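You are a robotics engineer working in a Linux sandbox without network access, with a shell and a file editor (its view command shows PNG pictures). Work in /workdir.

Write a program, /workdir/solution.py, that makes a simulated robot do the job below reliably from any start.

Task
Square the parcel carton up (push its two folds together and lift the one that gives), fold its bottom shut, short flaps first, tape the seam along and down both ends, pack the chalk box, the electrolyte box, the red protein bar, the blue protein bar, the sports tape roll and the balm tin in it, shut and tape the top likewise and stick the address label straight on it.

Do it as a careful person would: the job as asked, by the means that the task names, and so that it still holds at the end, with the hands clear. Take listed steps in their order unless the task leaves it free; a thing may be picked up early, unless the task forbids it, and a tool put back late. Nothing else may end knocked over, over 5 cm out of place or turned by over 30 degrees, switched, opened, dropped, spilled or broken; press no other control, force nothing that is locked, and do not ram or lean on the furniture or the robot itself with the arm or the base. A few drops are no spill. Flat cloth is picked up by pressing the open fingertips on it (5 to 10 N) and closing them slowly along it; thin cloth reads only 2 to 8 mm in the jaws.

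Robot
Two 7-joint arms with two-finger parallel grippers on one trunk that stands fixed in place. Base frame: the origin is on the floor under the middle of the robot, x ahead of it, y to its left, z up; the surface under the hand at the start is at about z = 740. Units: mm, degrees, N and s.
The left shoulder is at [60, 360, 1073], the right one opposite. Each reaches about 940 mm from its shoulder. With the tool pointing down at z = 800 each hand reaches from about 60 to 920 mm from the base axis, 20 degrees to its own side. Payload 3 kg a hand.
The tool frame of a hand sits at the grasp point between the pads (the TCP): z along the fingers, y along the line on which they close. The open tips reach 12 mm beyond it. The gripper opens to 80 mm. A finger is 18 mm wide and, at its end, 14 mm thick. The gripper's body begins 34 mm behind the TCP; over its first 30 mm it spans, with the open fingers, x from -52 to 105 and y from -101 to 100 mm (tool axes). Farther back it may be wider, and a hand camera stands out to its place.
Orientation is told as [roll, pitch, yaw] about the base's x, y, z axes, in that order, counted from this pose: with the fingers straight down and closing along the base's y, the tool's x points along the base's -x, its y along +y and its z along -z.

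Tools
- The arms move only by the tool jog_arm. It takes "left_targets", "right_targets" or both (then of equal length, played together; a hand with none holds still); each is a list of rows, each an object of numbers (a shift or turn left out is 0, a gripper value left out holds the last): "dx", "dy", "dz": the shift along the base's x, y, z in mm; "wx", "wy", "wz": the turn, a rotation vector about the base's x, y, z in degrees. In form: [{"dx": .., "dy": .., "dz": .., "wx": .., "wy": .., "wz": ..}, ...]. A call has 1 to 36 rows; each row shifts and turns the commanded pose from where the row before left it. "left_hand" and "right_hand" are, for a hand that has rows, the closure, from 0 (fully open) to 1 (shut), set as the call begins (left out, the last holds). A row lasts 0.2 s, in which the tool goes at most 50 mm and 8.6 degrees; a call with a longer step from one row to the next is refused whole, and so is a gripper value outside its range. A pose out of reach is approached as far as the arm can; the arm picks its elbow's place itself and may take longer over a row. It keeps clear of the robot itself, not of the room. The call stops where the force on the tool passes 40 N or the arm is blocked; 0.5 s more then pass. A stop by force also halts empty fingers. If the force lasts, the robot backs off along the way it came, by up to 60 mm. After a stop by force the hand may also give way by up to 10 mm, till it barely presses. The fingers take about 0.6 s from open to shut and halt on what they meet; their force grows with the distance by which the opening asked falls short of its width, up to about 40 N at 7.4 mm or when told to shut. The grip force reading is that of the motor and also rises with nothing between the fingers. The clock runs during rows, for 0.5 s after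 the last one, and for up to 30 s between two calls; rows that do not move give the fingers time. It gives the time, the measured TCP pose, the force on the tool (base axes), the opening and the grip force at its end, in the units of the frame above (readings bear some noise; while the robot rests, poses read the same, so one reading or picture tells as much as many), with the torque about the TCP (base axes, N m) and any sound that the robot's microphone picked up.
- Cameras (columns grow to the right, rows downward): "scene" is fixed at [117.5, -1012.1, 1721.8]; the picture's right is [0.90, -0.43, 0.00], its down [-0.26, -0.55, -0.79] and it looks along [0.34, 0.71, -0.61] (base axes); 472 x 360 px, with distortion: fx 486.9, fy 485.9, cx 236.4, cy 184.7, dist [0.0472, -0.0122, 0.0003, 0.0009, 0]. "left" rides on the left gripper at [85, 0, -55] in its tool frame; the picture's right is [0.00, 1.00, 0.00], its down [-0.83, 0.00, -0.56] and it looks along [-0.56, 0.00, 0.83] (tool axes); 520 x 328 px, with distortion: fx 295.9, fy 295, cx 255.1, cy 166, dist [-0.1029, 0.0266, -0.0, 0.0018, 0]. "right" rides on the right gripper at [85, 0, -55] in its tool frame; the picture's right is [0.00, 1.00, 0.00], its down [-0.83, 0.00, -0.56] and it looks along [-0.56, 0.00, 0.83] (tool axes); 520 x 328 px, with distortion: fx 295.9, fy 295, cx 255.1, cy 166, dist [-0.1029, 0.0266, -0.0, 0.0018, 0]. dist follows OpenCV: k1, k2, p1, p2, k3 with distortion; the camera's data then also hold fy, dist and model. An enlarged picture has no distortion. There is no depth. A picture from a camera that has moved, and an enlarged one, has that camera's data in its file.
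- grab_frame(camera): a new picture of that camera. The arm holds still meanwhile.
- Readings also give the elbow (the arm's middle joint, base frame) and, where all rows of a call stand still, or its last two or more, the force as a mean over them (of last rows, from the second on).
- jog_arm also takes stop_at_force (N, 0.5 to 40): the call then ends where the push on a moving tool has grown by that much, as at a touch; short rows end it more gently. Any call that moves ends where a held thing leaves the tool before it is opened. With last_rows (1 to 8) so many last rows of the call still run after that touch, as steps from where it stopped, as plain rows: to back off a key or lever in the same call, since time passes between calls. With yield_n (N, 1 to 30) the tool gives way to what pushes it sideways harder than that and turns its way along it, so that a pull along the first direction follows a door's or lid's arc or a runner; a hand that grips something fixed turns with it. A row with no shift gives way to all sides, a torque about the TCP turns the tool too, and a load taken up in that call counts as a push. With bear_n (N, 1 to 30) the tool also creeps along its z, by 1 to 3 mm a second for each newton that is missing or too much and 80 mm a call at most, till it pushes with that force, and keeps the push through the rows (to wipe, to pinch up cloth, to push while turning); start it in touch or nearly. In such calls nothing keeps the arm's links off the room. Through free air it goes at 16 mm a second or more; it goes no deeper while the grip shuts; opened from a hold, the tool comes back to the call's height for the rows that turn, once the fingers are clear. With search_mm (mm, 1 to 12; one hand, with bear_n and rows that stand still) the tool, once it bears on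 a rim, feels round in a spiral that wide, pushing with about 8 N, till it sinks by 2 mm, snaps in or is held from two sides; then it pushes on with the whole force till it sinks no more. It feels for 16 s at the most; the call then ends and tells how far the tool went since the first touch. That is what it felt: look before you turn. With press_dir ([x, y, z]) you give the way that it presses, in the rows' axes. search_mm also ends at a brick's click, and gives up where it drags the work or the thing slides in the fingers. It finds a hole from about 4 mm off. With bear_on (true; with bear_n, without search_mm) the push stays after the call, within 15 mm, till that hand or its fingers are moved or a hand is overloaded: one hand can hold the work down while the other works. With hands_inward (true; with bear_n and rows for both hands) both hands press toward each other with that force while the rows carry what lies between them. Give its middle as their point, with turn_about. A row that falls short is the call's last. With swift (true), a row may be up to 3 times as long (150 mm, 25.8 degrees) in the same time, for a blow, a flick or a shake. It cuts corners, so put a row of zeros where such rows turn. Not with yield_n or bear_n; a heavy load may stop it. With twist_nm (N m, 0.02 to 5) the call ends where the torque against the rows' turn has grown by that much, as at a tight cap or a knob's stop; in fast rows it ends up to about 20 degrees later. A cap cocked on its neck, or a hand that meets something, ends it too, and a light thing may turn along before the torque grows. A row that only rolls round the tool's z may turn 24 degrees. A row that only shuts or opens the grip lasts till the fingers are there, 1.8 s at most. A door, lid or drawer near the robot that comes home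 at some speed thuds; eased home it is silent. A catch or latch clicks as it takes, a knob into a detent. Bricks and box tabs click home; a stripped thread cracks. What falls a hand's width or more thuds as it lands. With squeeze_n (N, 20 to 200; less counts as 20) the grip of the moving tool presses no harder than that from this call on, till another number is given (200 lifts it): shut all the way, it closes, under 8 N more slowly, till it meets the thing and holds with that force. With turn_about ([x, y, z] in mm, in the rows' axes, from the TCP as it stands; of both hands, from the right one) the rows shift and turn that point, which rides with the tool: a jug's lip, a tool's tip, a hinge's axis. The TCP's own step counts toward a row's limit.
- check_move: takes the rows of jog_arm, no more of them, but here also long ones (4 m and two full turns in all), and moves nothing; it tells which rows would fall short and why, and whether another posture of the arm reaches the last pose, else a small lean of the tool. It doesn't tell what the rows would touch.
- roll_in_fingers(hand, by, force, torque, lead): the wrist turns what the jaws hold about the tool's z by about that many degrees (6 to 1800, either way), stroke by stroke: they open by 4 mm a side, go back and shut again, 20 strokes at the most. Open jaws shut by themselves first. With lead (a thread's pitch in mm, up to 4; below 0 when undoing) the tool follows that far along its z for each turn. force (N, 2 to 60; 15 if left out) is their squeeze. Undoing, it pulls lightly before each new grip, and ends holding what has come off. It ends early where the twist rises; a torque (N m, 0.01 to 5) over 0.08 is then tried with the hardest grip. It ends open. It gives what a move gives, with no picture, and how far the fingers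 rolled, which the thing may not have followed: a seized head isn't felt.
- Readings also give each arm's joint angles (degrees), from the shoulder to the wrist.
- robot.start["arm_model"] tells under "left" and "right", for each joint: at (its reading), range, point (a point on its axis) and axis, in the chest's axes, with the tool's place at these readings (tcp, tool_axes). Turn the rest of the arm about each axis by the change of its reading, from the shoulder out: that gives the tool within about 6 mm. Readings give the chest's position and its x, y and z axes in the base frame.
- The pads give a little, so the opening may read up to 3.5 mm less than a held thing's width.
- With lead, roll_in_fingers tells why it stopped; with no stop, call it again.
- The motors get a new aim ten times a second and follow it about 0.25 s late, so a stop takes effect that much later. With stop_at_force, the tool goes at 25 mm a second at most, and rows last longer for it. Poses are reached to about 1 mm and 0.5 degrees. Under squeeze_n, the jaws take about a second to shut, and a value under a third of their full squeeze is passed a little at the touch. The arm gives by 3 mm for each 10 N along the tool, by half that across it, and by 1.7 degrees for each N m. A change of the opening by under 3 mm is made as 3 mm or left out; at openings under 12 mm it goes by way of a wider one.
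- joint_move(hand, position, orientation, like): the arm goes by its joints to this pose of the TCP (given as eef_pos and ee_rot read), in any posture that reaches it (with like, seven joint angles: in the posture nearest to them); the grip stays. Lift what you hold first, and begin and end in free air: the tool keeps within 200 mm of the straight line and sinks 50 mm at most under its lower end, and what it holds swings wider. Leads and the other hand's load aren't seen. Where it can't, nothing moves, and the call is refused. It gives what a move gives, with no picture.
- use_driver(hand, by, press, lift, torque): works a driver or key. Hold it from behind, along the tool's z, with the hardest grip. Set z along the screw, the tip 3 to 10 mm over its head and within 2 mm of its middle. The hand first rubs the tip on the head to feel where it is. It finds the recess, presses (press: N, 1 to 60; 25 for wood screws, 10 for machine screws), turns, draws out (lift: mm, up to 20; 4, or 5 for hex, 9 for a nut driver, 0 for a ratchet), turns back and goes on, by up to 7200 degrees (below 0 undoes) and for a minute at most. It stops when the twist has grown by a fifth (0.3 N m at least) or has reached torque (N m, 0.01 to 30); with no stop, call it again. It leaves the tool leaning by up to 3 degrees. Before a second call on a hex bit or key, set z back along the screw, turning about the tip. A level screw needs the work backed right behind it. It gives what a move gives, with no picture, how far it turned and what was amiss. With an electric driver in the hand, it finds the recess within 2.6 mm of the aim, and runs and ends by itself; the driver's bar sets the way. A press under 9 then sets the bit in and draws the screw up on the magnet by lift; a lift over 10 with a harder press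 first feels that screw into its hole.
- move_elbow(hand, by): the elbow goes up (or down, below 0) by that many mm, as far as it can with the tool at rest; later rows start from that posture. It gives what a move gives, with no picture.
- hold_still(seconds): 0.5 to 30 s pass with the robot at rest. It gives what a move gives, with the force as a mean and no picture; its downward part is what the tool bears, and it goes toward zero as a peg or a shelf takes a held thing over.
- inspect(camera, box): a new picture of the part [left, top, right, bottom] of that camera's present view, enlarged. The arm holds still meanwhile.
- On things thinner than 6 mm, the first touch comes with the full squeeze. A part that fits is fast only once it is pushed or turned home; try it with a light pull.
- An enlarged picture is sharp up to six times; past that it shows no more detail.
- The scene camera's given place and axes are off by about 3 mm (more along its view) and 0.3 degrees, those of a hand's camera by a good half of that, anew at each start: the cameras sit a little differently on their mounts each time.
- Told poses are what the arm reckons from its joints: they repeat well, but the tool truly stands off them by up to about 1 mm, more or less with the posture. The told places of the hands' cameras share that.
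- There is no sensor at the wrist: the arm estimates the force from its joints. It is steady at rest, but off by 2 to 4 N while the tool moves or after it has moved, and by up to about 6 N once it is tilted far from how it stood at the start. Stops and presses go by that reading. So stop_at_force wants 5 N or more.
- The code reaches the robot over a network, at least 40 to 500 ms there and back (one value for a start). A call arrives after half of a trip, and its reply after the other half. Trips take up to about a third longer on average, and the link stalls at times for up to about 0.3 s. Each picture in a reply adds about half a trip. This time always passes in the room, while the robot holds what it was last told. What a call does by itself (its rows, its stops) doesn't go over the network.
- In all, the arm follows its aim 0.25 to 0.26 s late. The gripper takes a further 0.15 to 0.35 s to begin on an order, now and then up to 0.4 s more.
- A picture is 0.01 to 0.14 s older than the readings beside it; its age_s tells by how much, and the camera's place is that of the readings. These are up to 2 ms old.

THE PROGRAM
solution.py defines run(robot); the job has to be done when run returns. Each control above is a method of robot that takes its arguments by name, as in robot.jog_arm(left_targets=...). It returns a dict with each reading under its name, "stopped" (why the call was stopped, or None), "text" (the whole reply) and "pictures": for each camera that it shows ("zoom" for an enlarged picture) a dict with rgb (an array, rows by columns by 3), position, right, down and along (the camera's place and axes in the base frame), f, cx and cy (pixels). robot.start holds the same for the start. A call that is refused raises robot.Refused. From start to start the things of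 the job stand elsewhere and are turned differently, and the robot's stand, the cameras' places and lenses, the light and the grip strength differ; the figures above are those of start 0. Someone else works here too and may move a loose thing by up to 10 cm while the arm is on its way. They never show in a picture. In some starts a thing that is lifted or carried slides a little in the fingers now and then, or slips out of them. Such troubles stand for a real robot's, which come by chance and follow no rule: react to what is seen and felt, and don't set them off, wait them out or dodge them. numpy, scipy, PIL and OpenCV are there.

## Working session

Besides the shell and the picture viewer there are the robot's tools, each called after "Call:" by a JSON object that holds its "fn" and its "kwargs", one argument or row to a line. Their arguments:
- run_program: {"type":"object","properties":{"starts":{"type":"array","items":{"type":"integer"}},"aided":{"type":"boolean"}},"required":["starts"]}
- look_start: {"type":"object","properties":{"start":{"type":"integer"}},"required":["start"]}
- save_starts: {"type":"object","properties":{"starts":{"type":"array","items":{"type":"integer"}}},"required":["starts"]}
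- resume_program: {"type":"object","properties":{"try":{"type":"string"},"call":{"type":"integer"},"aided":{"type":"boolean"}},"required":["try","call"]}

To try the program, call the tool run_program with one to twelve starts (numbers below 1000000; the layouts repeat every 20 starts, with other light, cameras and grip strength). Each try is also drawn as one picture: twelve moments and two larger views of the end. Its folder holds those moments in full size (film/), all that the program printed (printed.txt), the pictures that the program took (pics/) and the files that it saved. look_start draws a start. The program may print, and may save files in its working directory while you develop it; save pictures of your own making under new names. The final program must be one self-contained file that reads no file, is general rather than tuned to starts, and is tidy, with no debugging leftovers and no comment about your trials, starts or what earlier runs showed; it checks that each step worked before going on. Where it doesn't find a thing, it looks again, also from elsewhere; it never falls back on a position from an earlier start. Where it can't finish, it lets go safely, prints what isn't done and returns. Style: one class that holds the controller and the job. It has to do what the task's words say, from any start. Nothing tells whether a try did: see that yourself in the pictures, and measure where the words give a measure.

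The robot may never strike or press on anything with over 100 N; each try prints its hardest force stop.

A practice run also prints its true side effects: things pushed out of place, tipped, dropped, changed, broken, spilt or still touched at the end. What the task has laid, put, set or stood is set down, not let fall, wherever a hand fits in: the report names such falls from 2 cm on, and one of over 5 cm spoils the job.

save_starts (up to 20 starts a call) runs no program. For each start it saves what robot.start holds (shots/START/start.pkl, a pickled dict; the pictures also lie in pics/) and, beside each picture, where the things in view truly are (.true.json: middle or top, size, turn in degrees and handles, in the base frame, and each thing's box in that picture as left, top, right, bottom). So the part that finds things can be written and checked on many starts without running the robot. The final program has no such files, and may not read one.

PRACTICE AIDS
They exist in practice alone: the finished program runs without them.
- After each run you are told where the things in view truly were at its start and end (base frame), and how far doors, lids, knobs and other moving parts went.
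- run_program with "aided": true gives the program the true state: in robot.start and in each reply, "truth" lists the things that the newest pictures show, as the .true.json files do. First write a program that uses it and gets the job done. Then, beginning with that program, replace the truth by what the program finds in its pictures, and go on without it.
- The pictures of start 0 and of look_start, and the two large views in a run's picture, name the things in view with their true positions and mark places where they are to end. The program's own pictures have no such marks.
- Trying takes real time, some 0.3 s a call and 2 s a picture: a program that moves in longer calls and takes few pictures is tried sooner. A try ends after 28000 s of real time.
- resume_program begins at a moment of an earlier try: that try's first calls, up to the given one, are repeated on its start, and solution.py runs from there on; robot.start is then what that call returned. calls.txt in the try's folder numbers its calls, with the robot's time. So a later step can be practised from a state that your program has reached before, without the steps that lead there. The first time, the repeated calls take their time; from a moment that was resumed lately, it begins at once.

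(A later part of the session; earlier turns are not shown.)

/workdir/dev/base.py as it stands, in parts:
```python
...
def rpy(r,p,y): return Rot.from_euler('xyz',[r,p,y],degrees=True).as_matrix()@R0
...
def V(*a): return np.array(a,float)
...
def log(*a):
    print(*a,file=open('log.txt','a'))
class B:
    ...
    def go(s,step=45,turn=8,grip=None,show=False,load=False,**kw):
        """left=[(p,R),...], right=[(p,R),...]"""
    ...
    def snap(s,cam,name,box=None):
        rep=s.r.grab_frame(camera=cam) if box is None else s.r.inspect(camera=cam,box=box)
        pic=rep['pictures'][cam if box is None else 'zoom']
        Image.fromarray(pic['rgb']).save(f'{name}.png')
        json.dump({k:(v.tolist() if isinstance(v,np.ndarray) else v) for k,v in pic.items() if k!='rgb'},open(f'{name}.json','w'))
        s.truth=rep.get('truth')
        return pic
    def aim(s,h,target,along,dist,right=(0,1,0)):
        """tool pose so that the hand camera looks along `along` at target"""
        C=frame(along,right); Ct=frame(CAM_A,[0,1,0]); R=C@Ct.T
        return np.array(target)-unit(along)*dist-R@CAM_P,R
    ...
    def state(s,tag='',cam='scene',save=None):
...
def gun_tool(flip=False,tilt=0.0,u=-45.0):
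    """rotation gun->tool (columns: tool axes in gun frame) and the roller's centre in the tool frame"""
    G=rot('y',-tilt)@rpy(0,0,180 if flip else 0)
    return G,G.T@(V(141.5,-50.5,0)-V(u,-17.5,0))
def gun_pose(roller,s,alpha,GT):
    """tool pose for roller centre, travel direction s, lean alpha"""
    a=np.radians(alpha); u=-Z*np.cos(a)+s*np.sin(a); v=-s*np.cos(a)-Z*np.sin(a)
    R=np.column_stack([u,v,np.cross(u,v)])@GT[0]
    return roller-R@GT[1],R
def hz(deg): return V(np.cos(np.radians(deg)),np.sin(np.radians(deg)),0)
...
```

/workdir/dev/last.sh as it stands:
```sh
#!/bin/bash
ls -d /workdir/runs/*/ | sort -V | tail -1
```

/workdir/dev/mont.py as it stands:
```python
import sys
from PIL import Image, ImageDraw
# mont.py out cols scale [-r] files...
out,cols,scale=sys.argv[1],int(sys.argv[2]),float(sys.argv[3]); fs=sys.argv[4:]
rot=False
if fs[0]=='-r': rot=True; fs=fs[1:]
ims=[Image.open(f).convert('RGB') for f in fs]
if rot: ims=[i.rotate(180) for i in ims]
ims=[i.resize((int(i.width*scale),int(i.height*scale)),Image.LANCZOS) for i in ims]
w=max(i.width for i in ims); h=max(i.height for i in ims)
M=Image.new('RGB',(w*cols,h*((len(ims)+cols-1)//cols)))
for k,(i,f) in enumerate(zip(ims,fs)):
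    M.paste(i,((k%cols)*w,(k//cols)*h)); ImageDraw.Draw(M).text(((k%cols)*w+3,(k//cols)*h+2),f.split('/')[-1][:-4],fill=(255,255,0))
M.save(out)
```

```bash
cd /workdir; d=$(dev/last.sh); cut -c1-300 $d/log.txt | sed 's/ftf.*FL/FL/' | tail -42; tail -2 $d/calls.txt; python3 dev/mont.py /tmp/m.png 2 1.2 $d/left_off.png $d/t130.png $d/t170.png $d/t210.png
```

```text
a-8 c [516.0, -24.0, 876.0] -88.0 90 fbf=90.3 FL [-1, 0, 12] FR [2, -4, -4]
      ([610.0, -217.0, 1014.0], 106.0, 89) [-0.42, -0.22, -0.07] 22.0 [] []
h0 c [516.0, -24.0, 876.0] -88.0 90 fbf=90.3 FL [-1, 0, 12] FR [1, -3, -5]
      ([610.0, -216.0, 1064.0], 105.0, 89) [-0.3, -0.2, -0.26] 22.0 [] []
edge c [516.0, -24.0, 876.0] -88.0 90 fbf=90.3 FL [-1, -2, 12] FR [2, 0, -4]
      ([610.0, -193.0, 1080.0], 103.0, 89) [0.1, -0.23, -0.12] 22.0 [] []
h13 c [516.0, -24.0, 876.0] -88.0 90 fbf=90.3 FL [-1, -1, 12] FR [2, 1, -2]
      ([610.0, -204.0, 1072.0], 97.0, 89) [0.09, -0.13, -0.2] 22.0 ['heard: rip'] []
h11 c [516.0, -24.0, 876.0] -88.0 90 fbf=90.3 FL [-1, -1, 11] FR [2, 0, 3]
      ([610.0, -204.0, 1071.0], 96.0, 89) [0.27, -0.27, -0.28] 22.0 [] []
t30 c [516.0, -24.0, 876.0] -88.0 90 fbf=90.3 FL [-1, -1, 12] FR [2, -2, 3]
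      ([609.0, -188.0, 1071.0], 98.0, 89) [0.33, -0.12, -0.14] 22.0 ['heard: rip'] []
t60 c [516.0, -24.0, 876.0] -88.0 90 fbf=90.3 FL [-1, -1, 11] FR [0, -2, 2]
      ([608.0, -158.0, 1071.0], 97.0, 89) [0.37, -0.25, -0.01] 22.0 ['heard: rip'] []
t90 c [516.0, -24.0, 876.0] -88.0 90 fbf=90.3 FL [-1, -1, 11] FR [2, -2, 2]
      ([606.0, -129.0, 1071.0], 97.0, 89) [0.28, -0.44, -0.02] 22.0 ['heard: rip'] []
left_off c [516.0, -24.0, 876.0] -88.0 90 fbf=90.3 kbf=90.3 kw=90.4 lbf=90.0 rbf=90.0 rw=89.6 FL [-3, 1, 0] FR [2, 0, 2]
      ([606.0, -128.0, 1071.0], 97.0, 89) [0.28, -0.38, -0.22] 22.0 [] []
t130 c [516.0, -24.0, 876.0] -88.0 90 fbf=90.3 kbf=90.3 kw=90.4 lbf=90.0 rbf=90.0 rw=89.6 FL [-3, 0, 0] FR [2, -2, 3]
      ([605.0, -88.0, 1071.0], 97.0, 89) [0.45, -0.27, -0.11] 22.0 ['heard: rip'] []
t170 c [516.0, -24.0, 876.0] -88.0 90 fbf=90.2 kbf=90.3 kw=90.4 lbf=90.0 rbf=90.0 rw=89.6 FL [-3, 0, 0] FR [1, -2, 3]
      ([604.0, -48.0, 1071.0], 97.0, 89) [0.4, -0.29, -0.12] 22.0 ['heard: rip'] []
t210 c [516.0, -24.0, 876.0] -88.0 90 fbf=90.2 kbf=90.3 kw=90.4 lbf=90.0 lw=89.6 rbf=90.0 FL [-3, 0, 1] FR [1, -2, 4]
      ([602.0, -8.0, 1071.0], 97.0, 89) [0.47, -0.19, -0.06] 22.0 ['heard: rip'] []
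124 172.3 s grab_frame
125 172.4 s inspect
```

View /tmp/m.png

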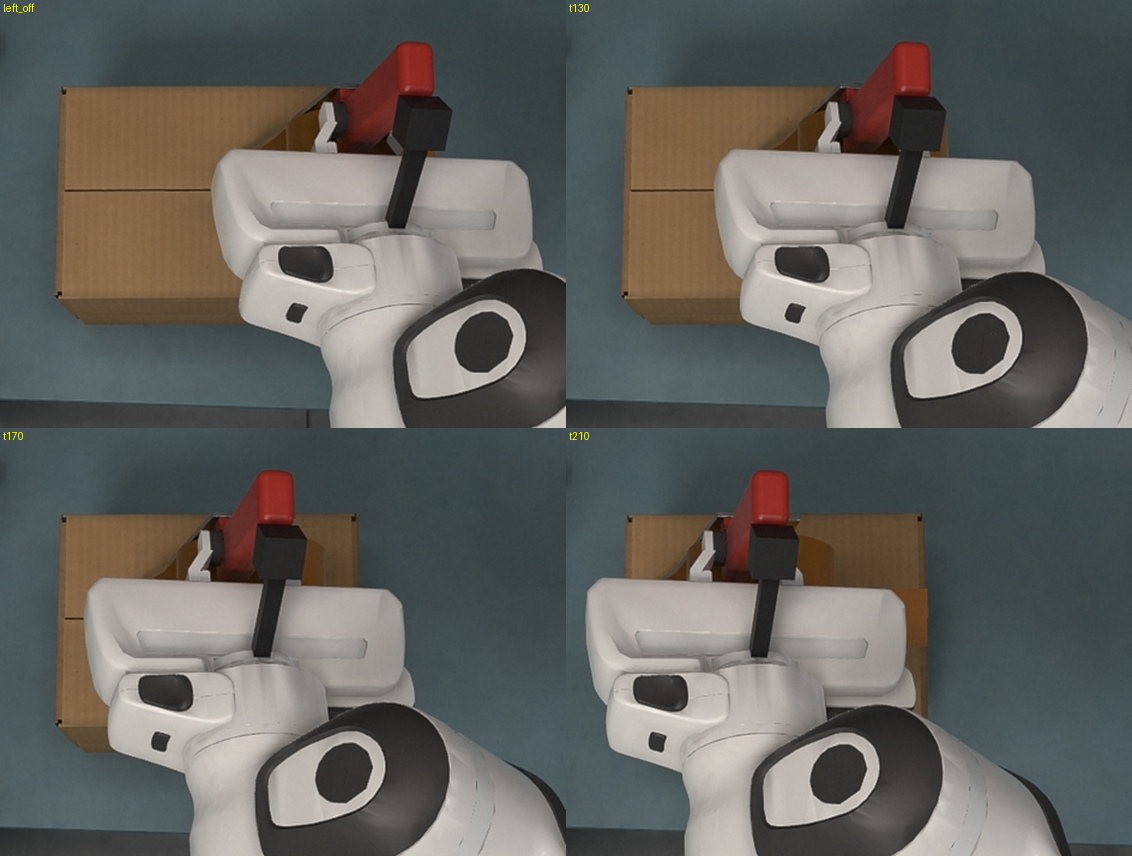

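```bash
cd /workdir
cat > dev/e1.py <<'E'
def run(robot):
    b=B(robot); GT=gun_tool(tilt=19.5)
    s=hz(92.2); W=V(607,-143,929)-s*1.75
    P=lambda a,h,al=5: gun_pose(W+s*a+Z*h,s,al,GT)
    def st(tag,pic=True):
        snd=[l for l in b.last['text'].split('\n') if 'heard' in l]
        T=b.state(tag); g=T.get('red tape gun'); log('     ',g and (g['centre'],g['yaw'],g['tilt']),b.last['right_ft_torque'],b.last['right_opening'],snd,T['parcel carton inside']['top'] if 'parcel carton inside' in T else None)
        if pic: b.snap('left',tag)
    b.cmd['right']=P(210,11,10)
    b.go(left=[(V(620,480,1150),rpy(0,0,-90)),b.aim('left',V(600,100,900),[-0.35,-1,-0.15],330,(-1,0,0))]); st('view')
    b.go(right=[P(210+20*f,11-1.5*f,10-55*f) for f in np.linspace(0,1,9)[1:]],load=True); st('lean'); log(b.last['right_joint angles'])
    b.go(right=[P(246+10.5*np.sin(t),-1+10.5*np.cos(t),-47) for t in np.radians([0,22,45])],step=4,load=True); st('e45')
    b.go(right=[P(246+10.5*np.sin(t),-1+10.5*np.cos(t),-47) for t in np.radians([68,90])],step=4,load=True); st('e90')
    for h in (-25,-55): b.go(right=P(255,h,-47),step=5,load=True); st(f'w{-h}')
    log(b.last['right_joint angles'])
E
cat dev/base.py dev/e1.py > solution.py; rm /tmp/m.png
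```

```text
(no output)
```

Call:
{"fn": "resume_program", "kwargs": {
  "try": "040_start2",
  "call": 125,
  "aided": true
}}

```text
start 2: the program ran to its end; ended at 183 s after 18 calls; force stops 0; side effects: parcel gun is still touched; picture: runs/041_start2/film.png
truly, at the start (base frame, mm): parcel carton middle [638.0, 65.0, 742.0], turned -90.0 degrees; chalk box middle [781.0, 230.0, 757.0], turned -137.0 degrees; parcel carton inside top [593.0, 65.0, 828.0], turned -90.0 degrees; electrolyte box middle [664.0, 394.0, 753.0], turned -116.0 degrees; red protein bar middle [500.0, 233.0, 749.0], turned -135.0 degrees; blue protein bar middle [462.0, 345.0, 749.0], turned 85.0 degrees; sports tape roll middle [777.0, 352.0, 752.0], turned -139.0 degrees; balm tin middle [608.0, 276.0, 751.0], turned 174.0 degrees; address label middle [713.0, -465.0, 815.0], turned -90.0 degrees; red tape gun middle [637.0, -306.0, 769.0], turned 2.0 degrees; parcel carton back wall middle [638.0, -105.0, 752.0], turned to 178.0 degrees (shut 90.0, open 0.0); parcel carton back top flap middle [732.0, -105.0, 752.0], turned to 0.0 degrees (shut 90.0, open 0.0); parcel carton back bottom flap middle [544.0, -105.0, 752.0], turned to 0.0 degrees (shut 90.0, open 0.0); label feeder middle [739.0, -465.0, 777.0], turned -90.0 degrees; parcel carton front top flap middle [732.0, 65.0, 742.0], turned to 0.0 degrees (shut 90.0, open 0.0); parcel carton front bottom flap middle [544.0, 65.0, 742.0], turned to 0.0 degrees (shut 90.0, open 0.0)
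truly, at the end (base frame, mm): parcel carton middle [516.0, -24.0, 876.0], turned -88.0 degrees; chalk box middle [781.0, 231.0, 757.0], turned -138.0 degrees; parcel carton inside top [602.0, -20.0, 921.0], turned -88.0 degrees; electrolyte box middle [664.0, 394.0, 753.0], turned -116.0 degrees; red protein bar middle [500.0, 233.0, 749.0], turned -135.0 degrees; blue protein bar middle [462.0, 345.0, 749.0], turned 85.0 degrees; sports tape roll middle [777.0, 352.0, 752.0], turned -139.0 degrees; balm tin middle [608.0, 276.0, 751.0], turned 174.0 degrees; address label middle [713.0, -465.0, 815.0], turned -90.0 degrees; red tape gun middle [596.0, 142.0, 1077.0], turned -89.0 degrees; parcel carton left bottom flap middle [599.0, 58.0, 923.0], turned to 90.0 degrees (shut 90.0, open 0.0); parcel carton left wall middle [598.0, 101.0, 876.0], turned to 89.6 degrees (shut 90.0, open 0.0); parcel carton front bottom flap middle [559.0, -22.0, 927.0], turned to 90.2 degrees (shut 90.0, open 0.0); parcel carton back bottom flap middle [646.0, -20.0, 927.0], turned to 90.3 degrees (shut 90.0, open 0.0); parcel carton back wall middle [689.0, -18.0, 876.0], turned to 90.4 degrees (shut 90.0, open 0.0); parcel carton left top flap middle [598.0, 101.0, 787.0], turned to 0.0 degrees (shut 90.0, open 0.0)
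truly, parts that move: parcel carton back wall turns from 90 (shut) to 0 (open) degrees: 178 at the start, 90.4 to 178 on the way, 90.4 at the end; parcel carton back top flap turns from 90 (shut) to 0 (open) degrees: 0 at the start, 0 to 0 on the way, 0 at the end; parcel carton back bottom flap turns from 90 (shut) to 0 (open) degrees: 0 at the start, 0 to 90.3 on the way, 90.3 at the end; parcel carton front top flap turns from 90 (shut) to 0 (open) degrees: 0 at the start, 0 to 1 on the way, 1 at the end; parcel carton front bottom flap turns from 90 (shut) to 0 (open) degrees: 0 at the start, 0 to 90.3 on the way, 90.2 at the end; parcel carton left bottom flap turns from 90 (shut) to 0 (open) degrees: 90 at the start, 90 to 90 on the way, 90 at the end; parcel carton left wall turns from 90 (shut) to 0 (open) degrees: 89.6 at the start, 89.6 to 89.6 on the way, 89.6 at the end; parcel carton right bottom flap turns from 90 (shut) to 0 (open) degrees: 90 at the start, 90 to 90 on the way, 90 at the end
```

```bash
cd /workdir; d=$(dev/last.sh); cut -c1-300 $d/log.txt | sed 's/ftf.*FL/FL/' | tail -42; tail -2 $d/calls.txt; python3 dev/mont.py /tmp/m.png 3 1 -r $d/view.png $d/lean.png $d/e45.png $d/e90.png $d/w25.png $d/w55.png
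```

```text
REACH left hand out of reach, approached as far as the arm can: row 13 (row 13: the arm is stretched; short by 12.0 mm and 7.0 degrees)
STOPPED reach
view c None None None fbf=90.2 kbf=90.3 kw=90.4 lbf=90.0 lw=89.6 rbf=90.0 rw=89.6 FL [0, -1, 1] FR [1, 1, 4]
      ([602.0, -7.0, 1070.0], 97.0, 89) [0.3, -0.16, -0.34] 22.0 [] [602.0, -20.0, 921.0]
REACH right hand out of reach, approached as far as the arm can: row 8 (row 8: the arm would meet the other arm; short by 9.0 mm and 3.0 degrees)
STOPPED reach
lean c [516.0, -24.0, 876.0] -88.0 90 fbf=90.2 kbf=90.3 kw=90.4 lbf=90.0 lw=89.6 FL [-1, 0, 2] FR [1, -1, 4]
      ([597.0, 141.0, 1077.0], -89.0, 89) [-0.58, -0.03, -0.24] 22.0 [] [602.0, -20.0, 921.0]
[62.6, 30.5, -7.5, 89.1, -84.3, 62.2, -109.3]
REACH right hand out of reach, approached as far as the arm can: row 2 (row 2: the arm would meet the other arm; short by 4.0 mm and 0.0 degrees)
STOPPED reach
e45 c [516.0, -24.0, 876.0] -88.0 90 fbf=90.2 kbf=90.3 kw=90.4 lbf=90.0 lw=89.6 FL [-1, 0, 2] FR [1, -1, 3]
      ([597.0, 142.0, 1077.0], -89.0, 89) [-0.52, -0.04, -0.21] 22.0 ['heard: rip'] [602.0, -20.0, 921.0]
REACH right hand out of reach, approached as far as the arm can: row 1 (row 1: the arm would meet the other arm; short by 4.0 mm and 0.0 degrees)
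STOPPED reach
e90 c [516.0, -24.0, 876.0] -88.0 90 fbf=90.2 kbf=90.3 kw=90.4 lbf=90.0 lw=89.6 FL [-1, 0, 2] FR [1, 0, 4]
      ([596.0, 142.0, 1077.0], -89.0, 89) [-0.32, 0.01, -0.21] 22.0 [] [602.0, -20.0, 921.0]
REACH right hand out of reach, approached as far as the arm can: row 1 (row 1: the arm would meet the other arm; short by 5.0 mm and 0.0 degrees)
STOPPED reach
w25 c [516.0, -24.0, 876.0] -88.0 90 fbf=90.2 kbf=90.3 kw=90.4 lbf=90.0 lw=89.6 FL [-1, 0, 2] FR [1, 0, 4]
      ([596.0, 142.0, 1077.0], -89.0, 89) [-0.32, 0.01, -0.23] 22.0 [] [602.0, -20.0, 921.0]
REACH right hand out of reach, approached as far as the arm can: row 1 (row 1: the arm would meet the other arm; short by 5.0 mm and 0.0 degrees)
STOPPED reach
w55 c [516.0, -24.0, 876.0] -88.0 90 fbf=90.2 kbf=90.3 kw=90.4 lbf=90.0 lw=89.6 FL [-1, 0, 2] FR [1, 0, 4]
      ([596.0, 142.0, 1077.0], -89.0, 89) [-0.31, 0.0, -0.21] 22.0 [] [602.0, -20.0, 921.0]
[62.7, 30.7, -7.5, 89.0, -84.4, 62.4, -109.3]
142 183.1 s grab_frame
143 183.2 s grab_frame
```

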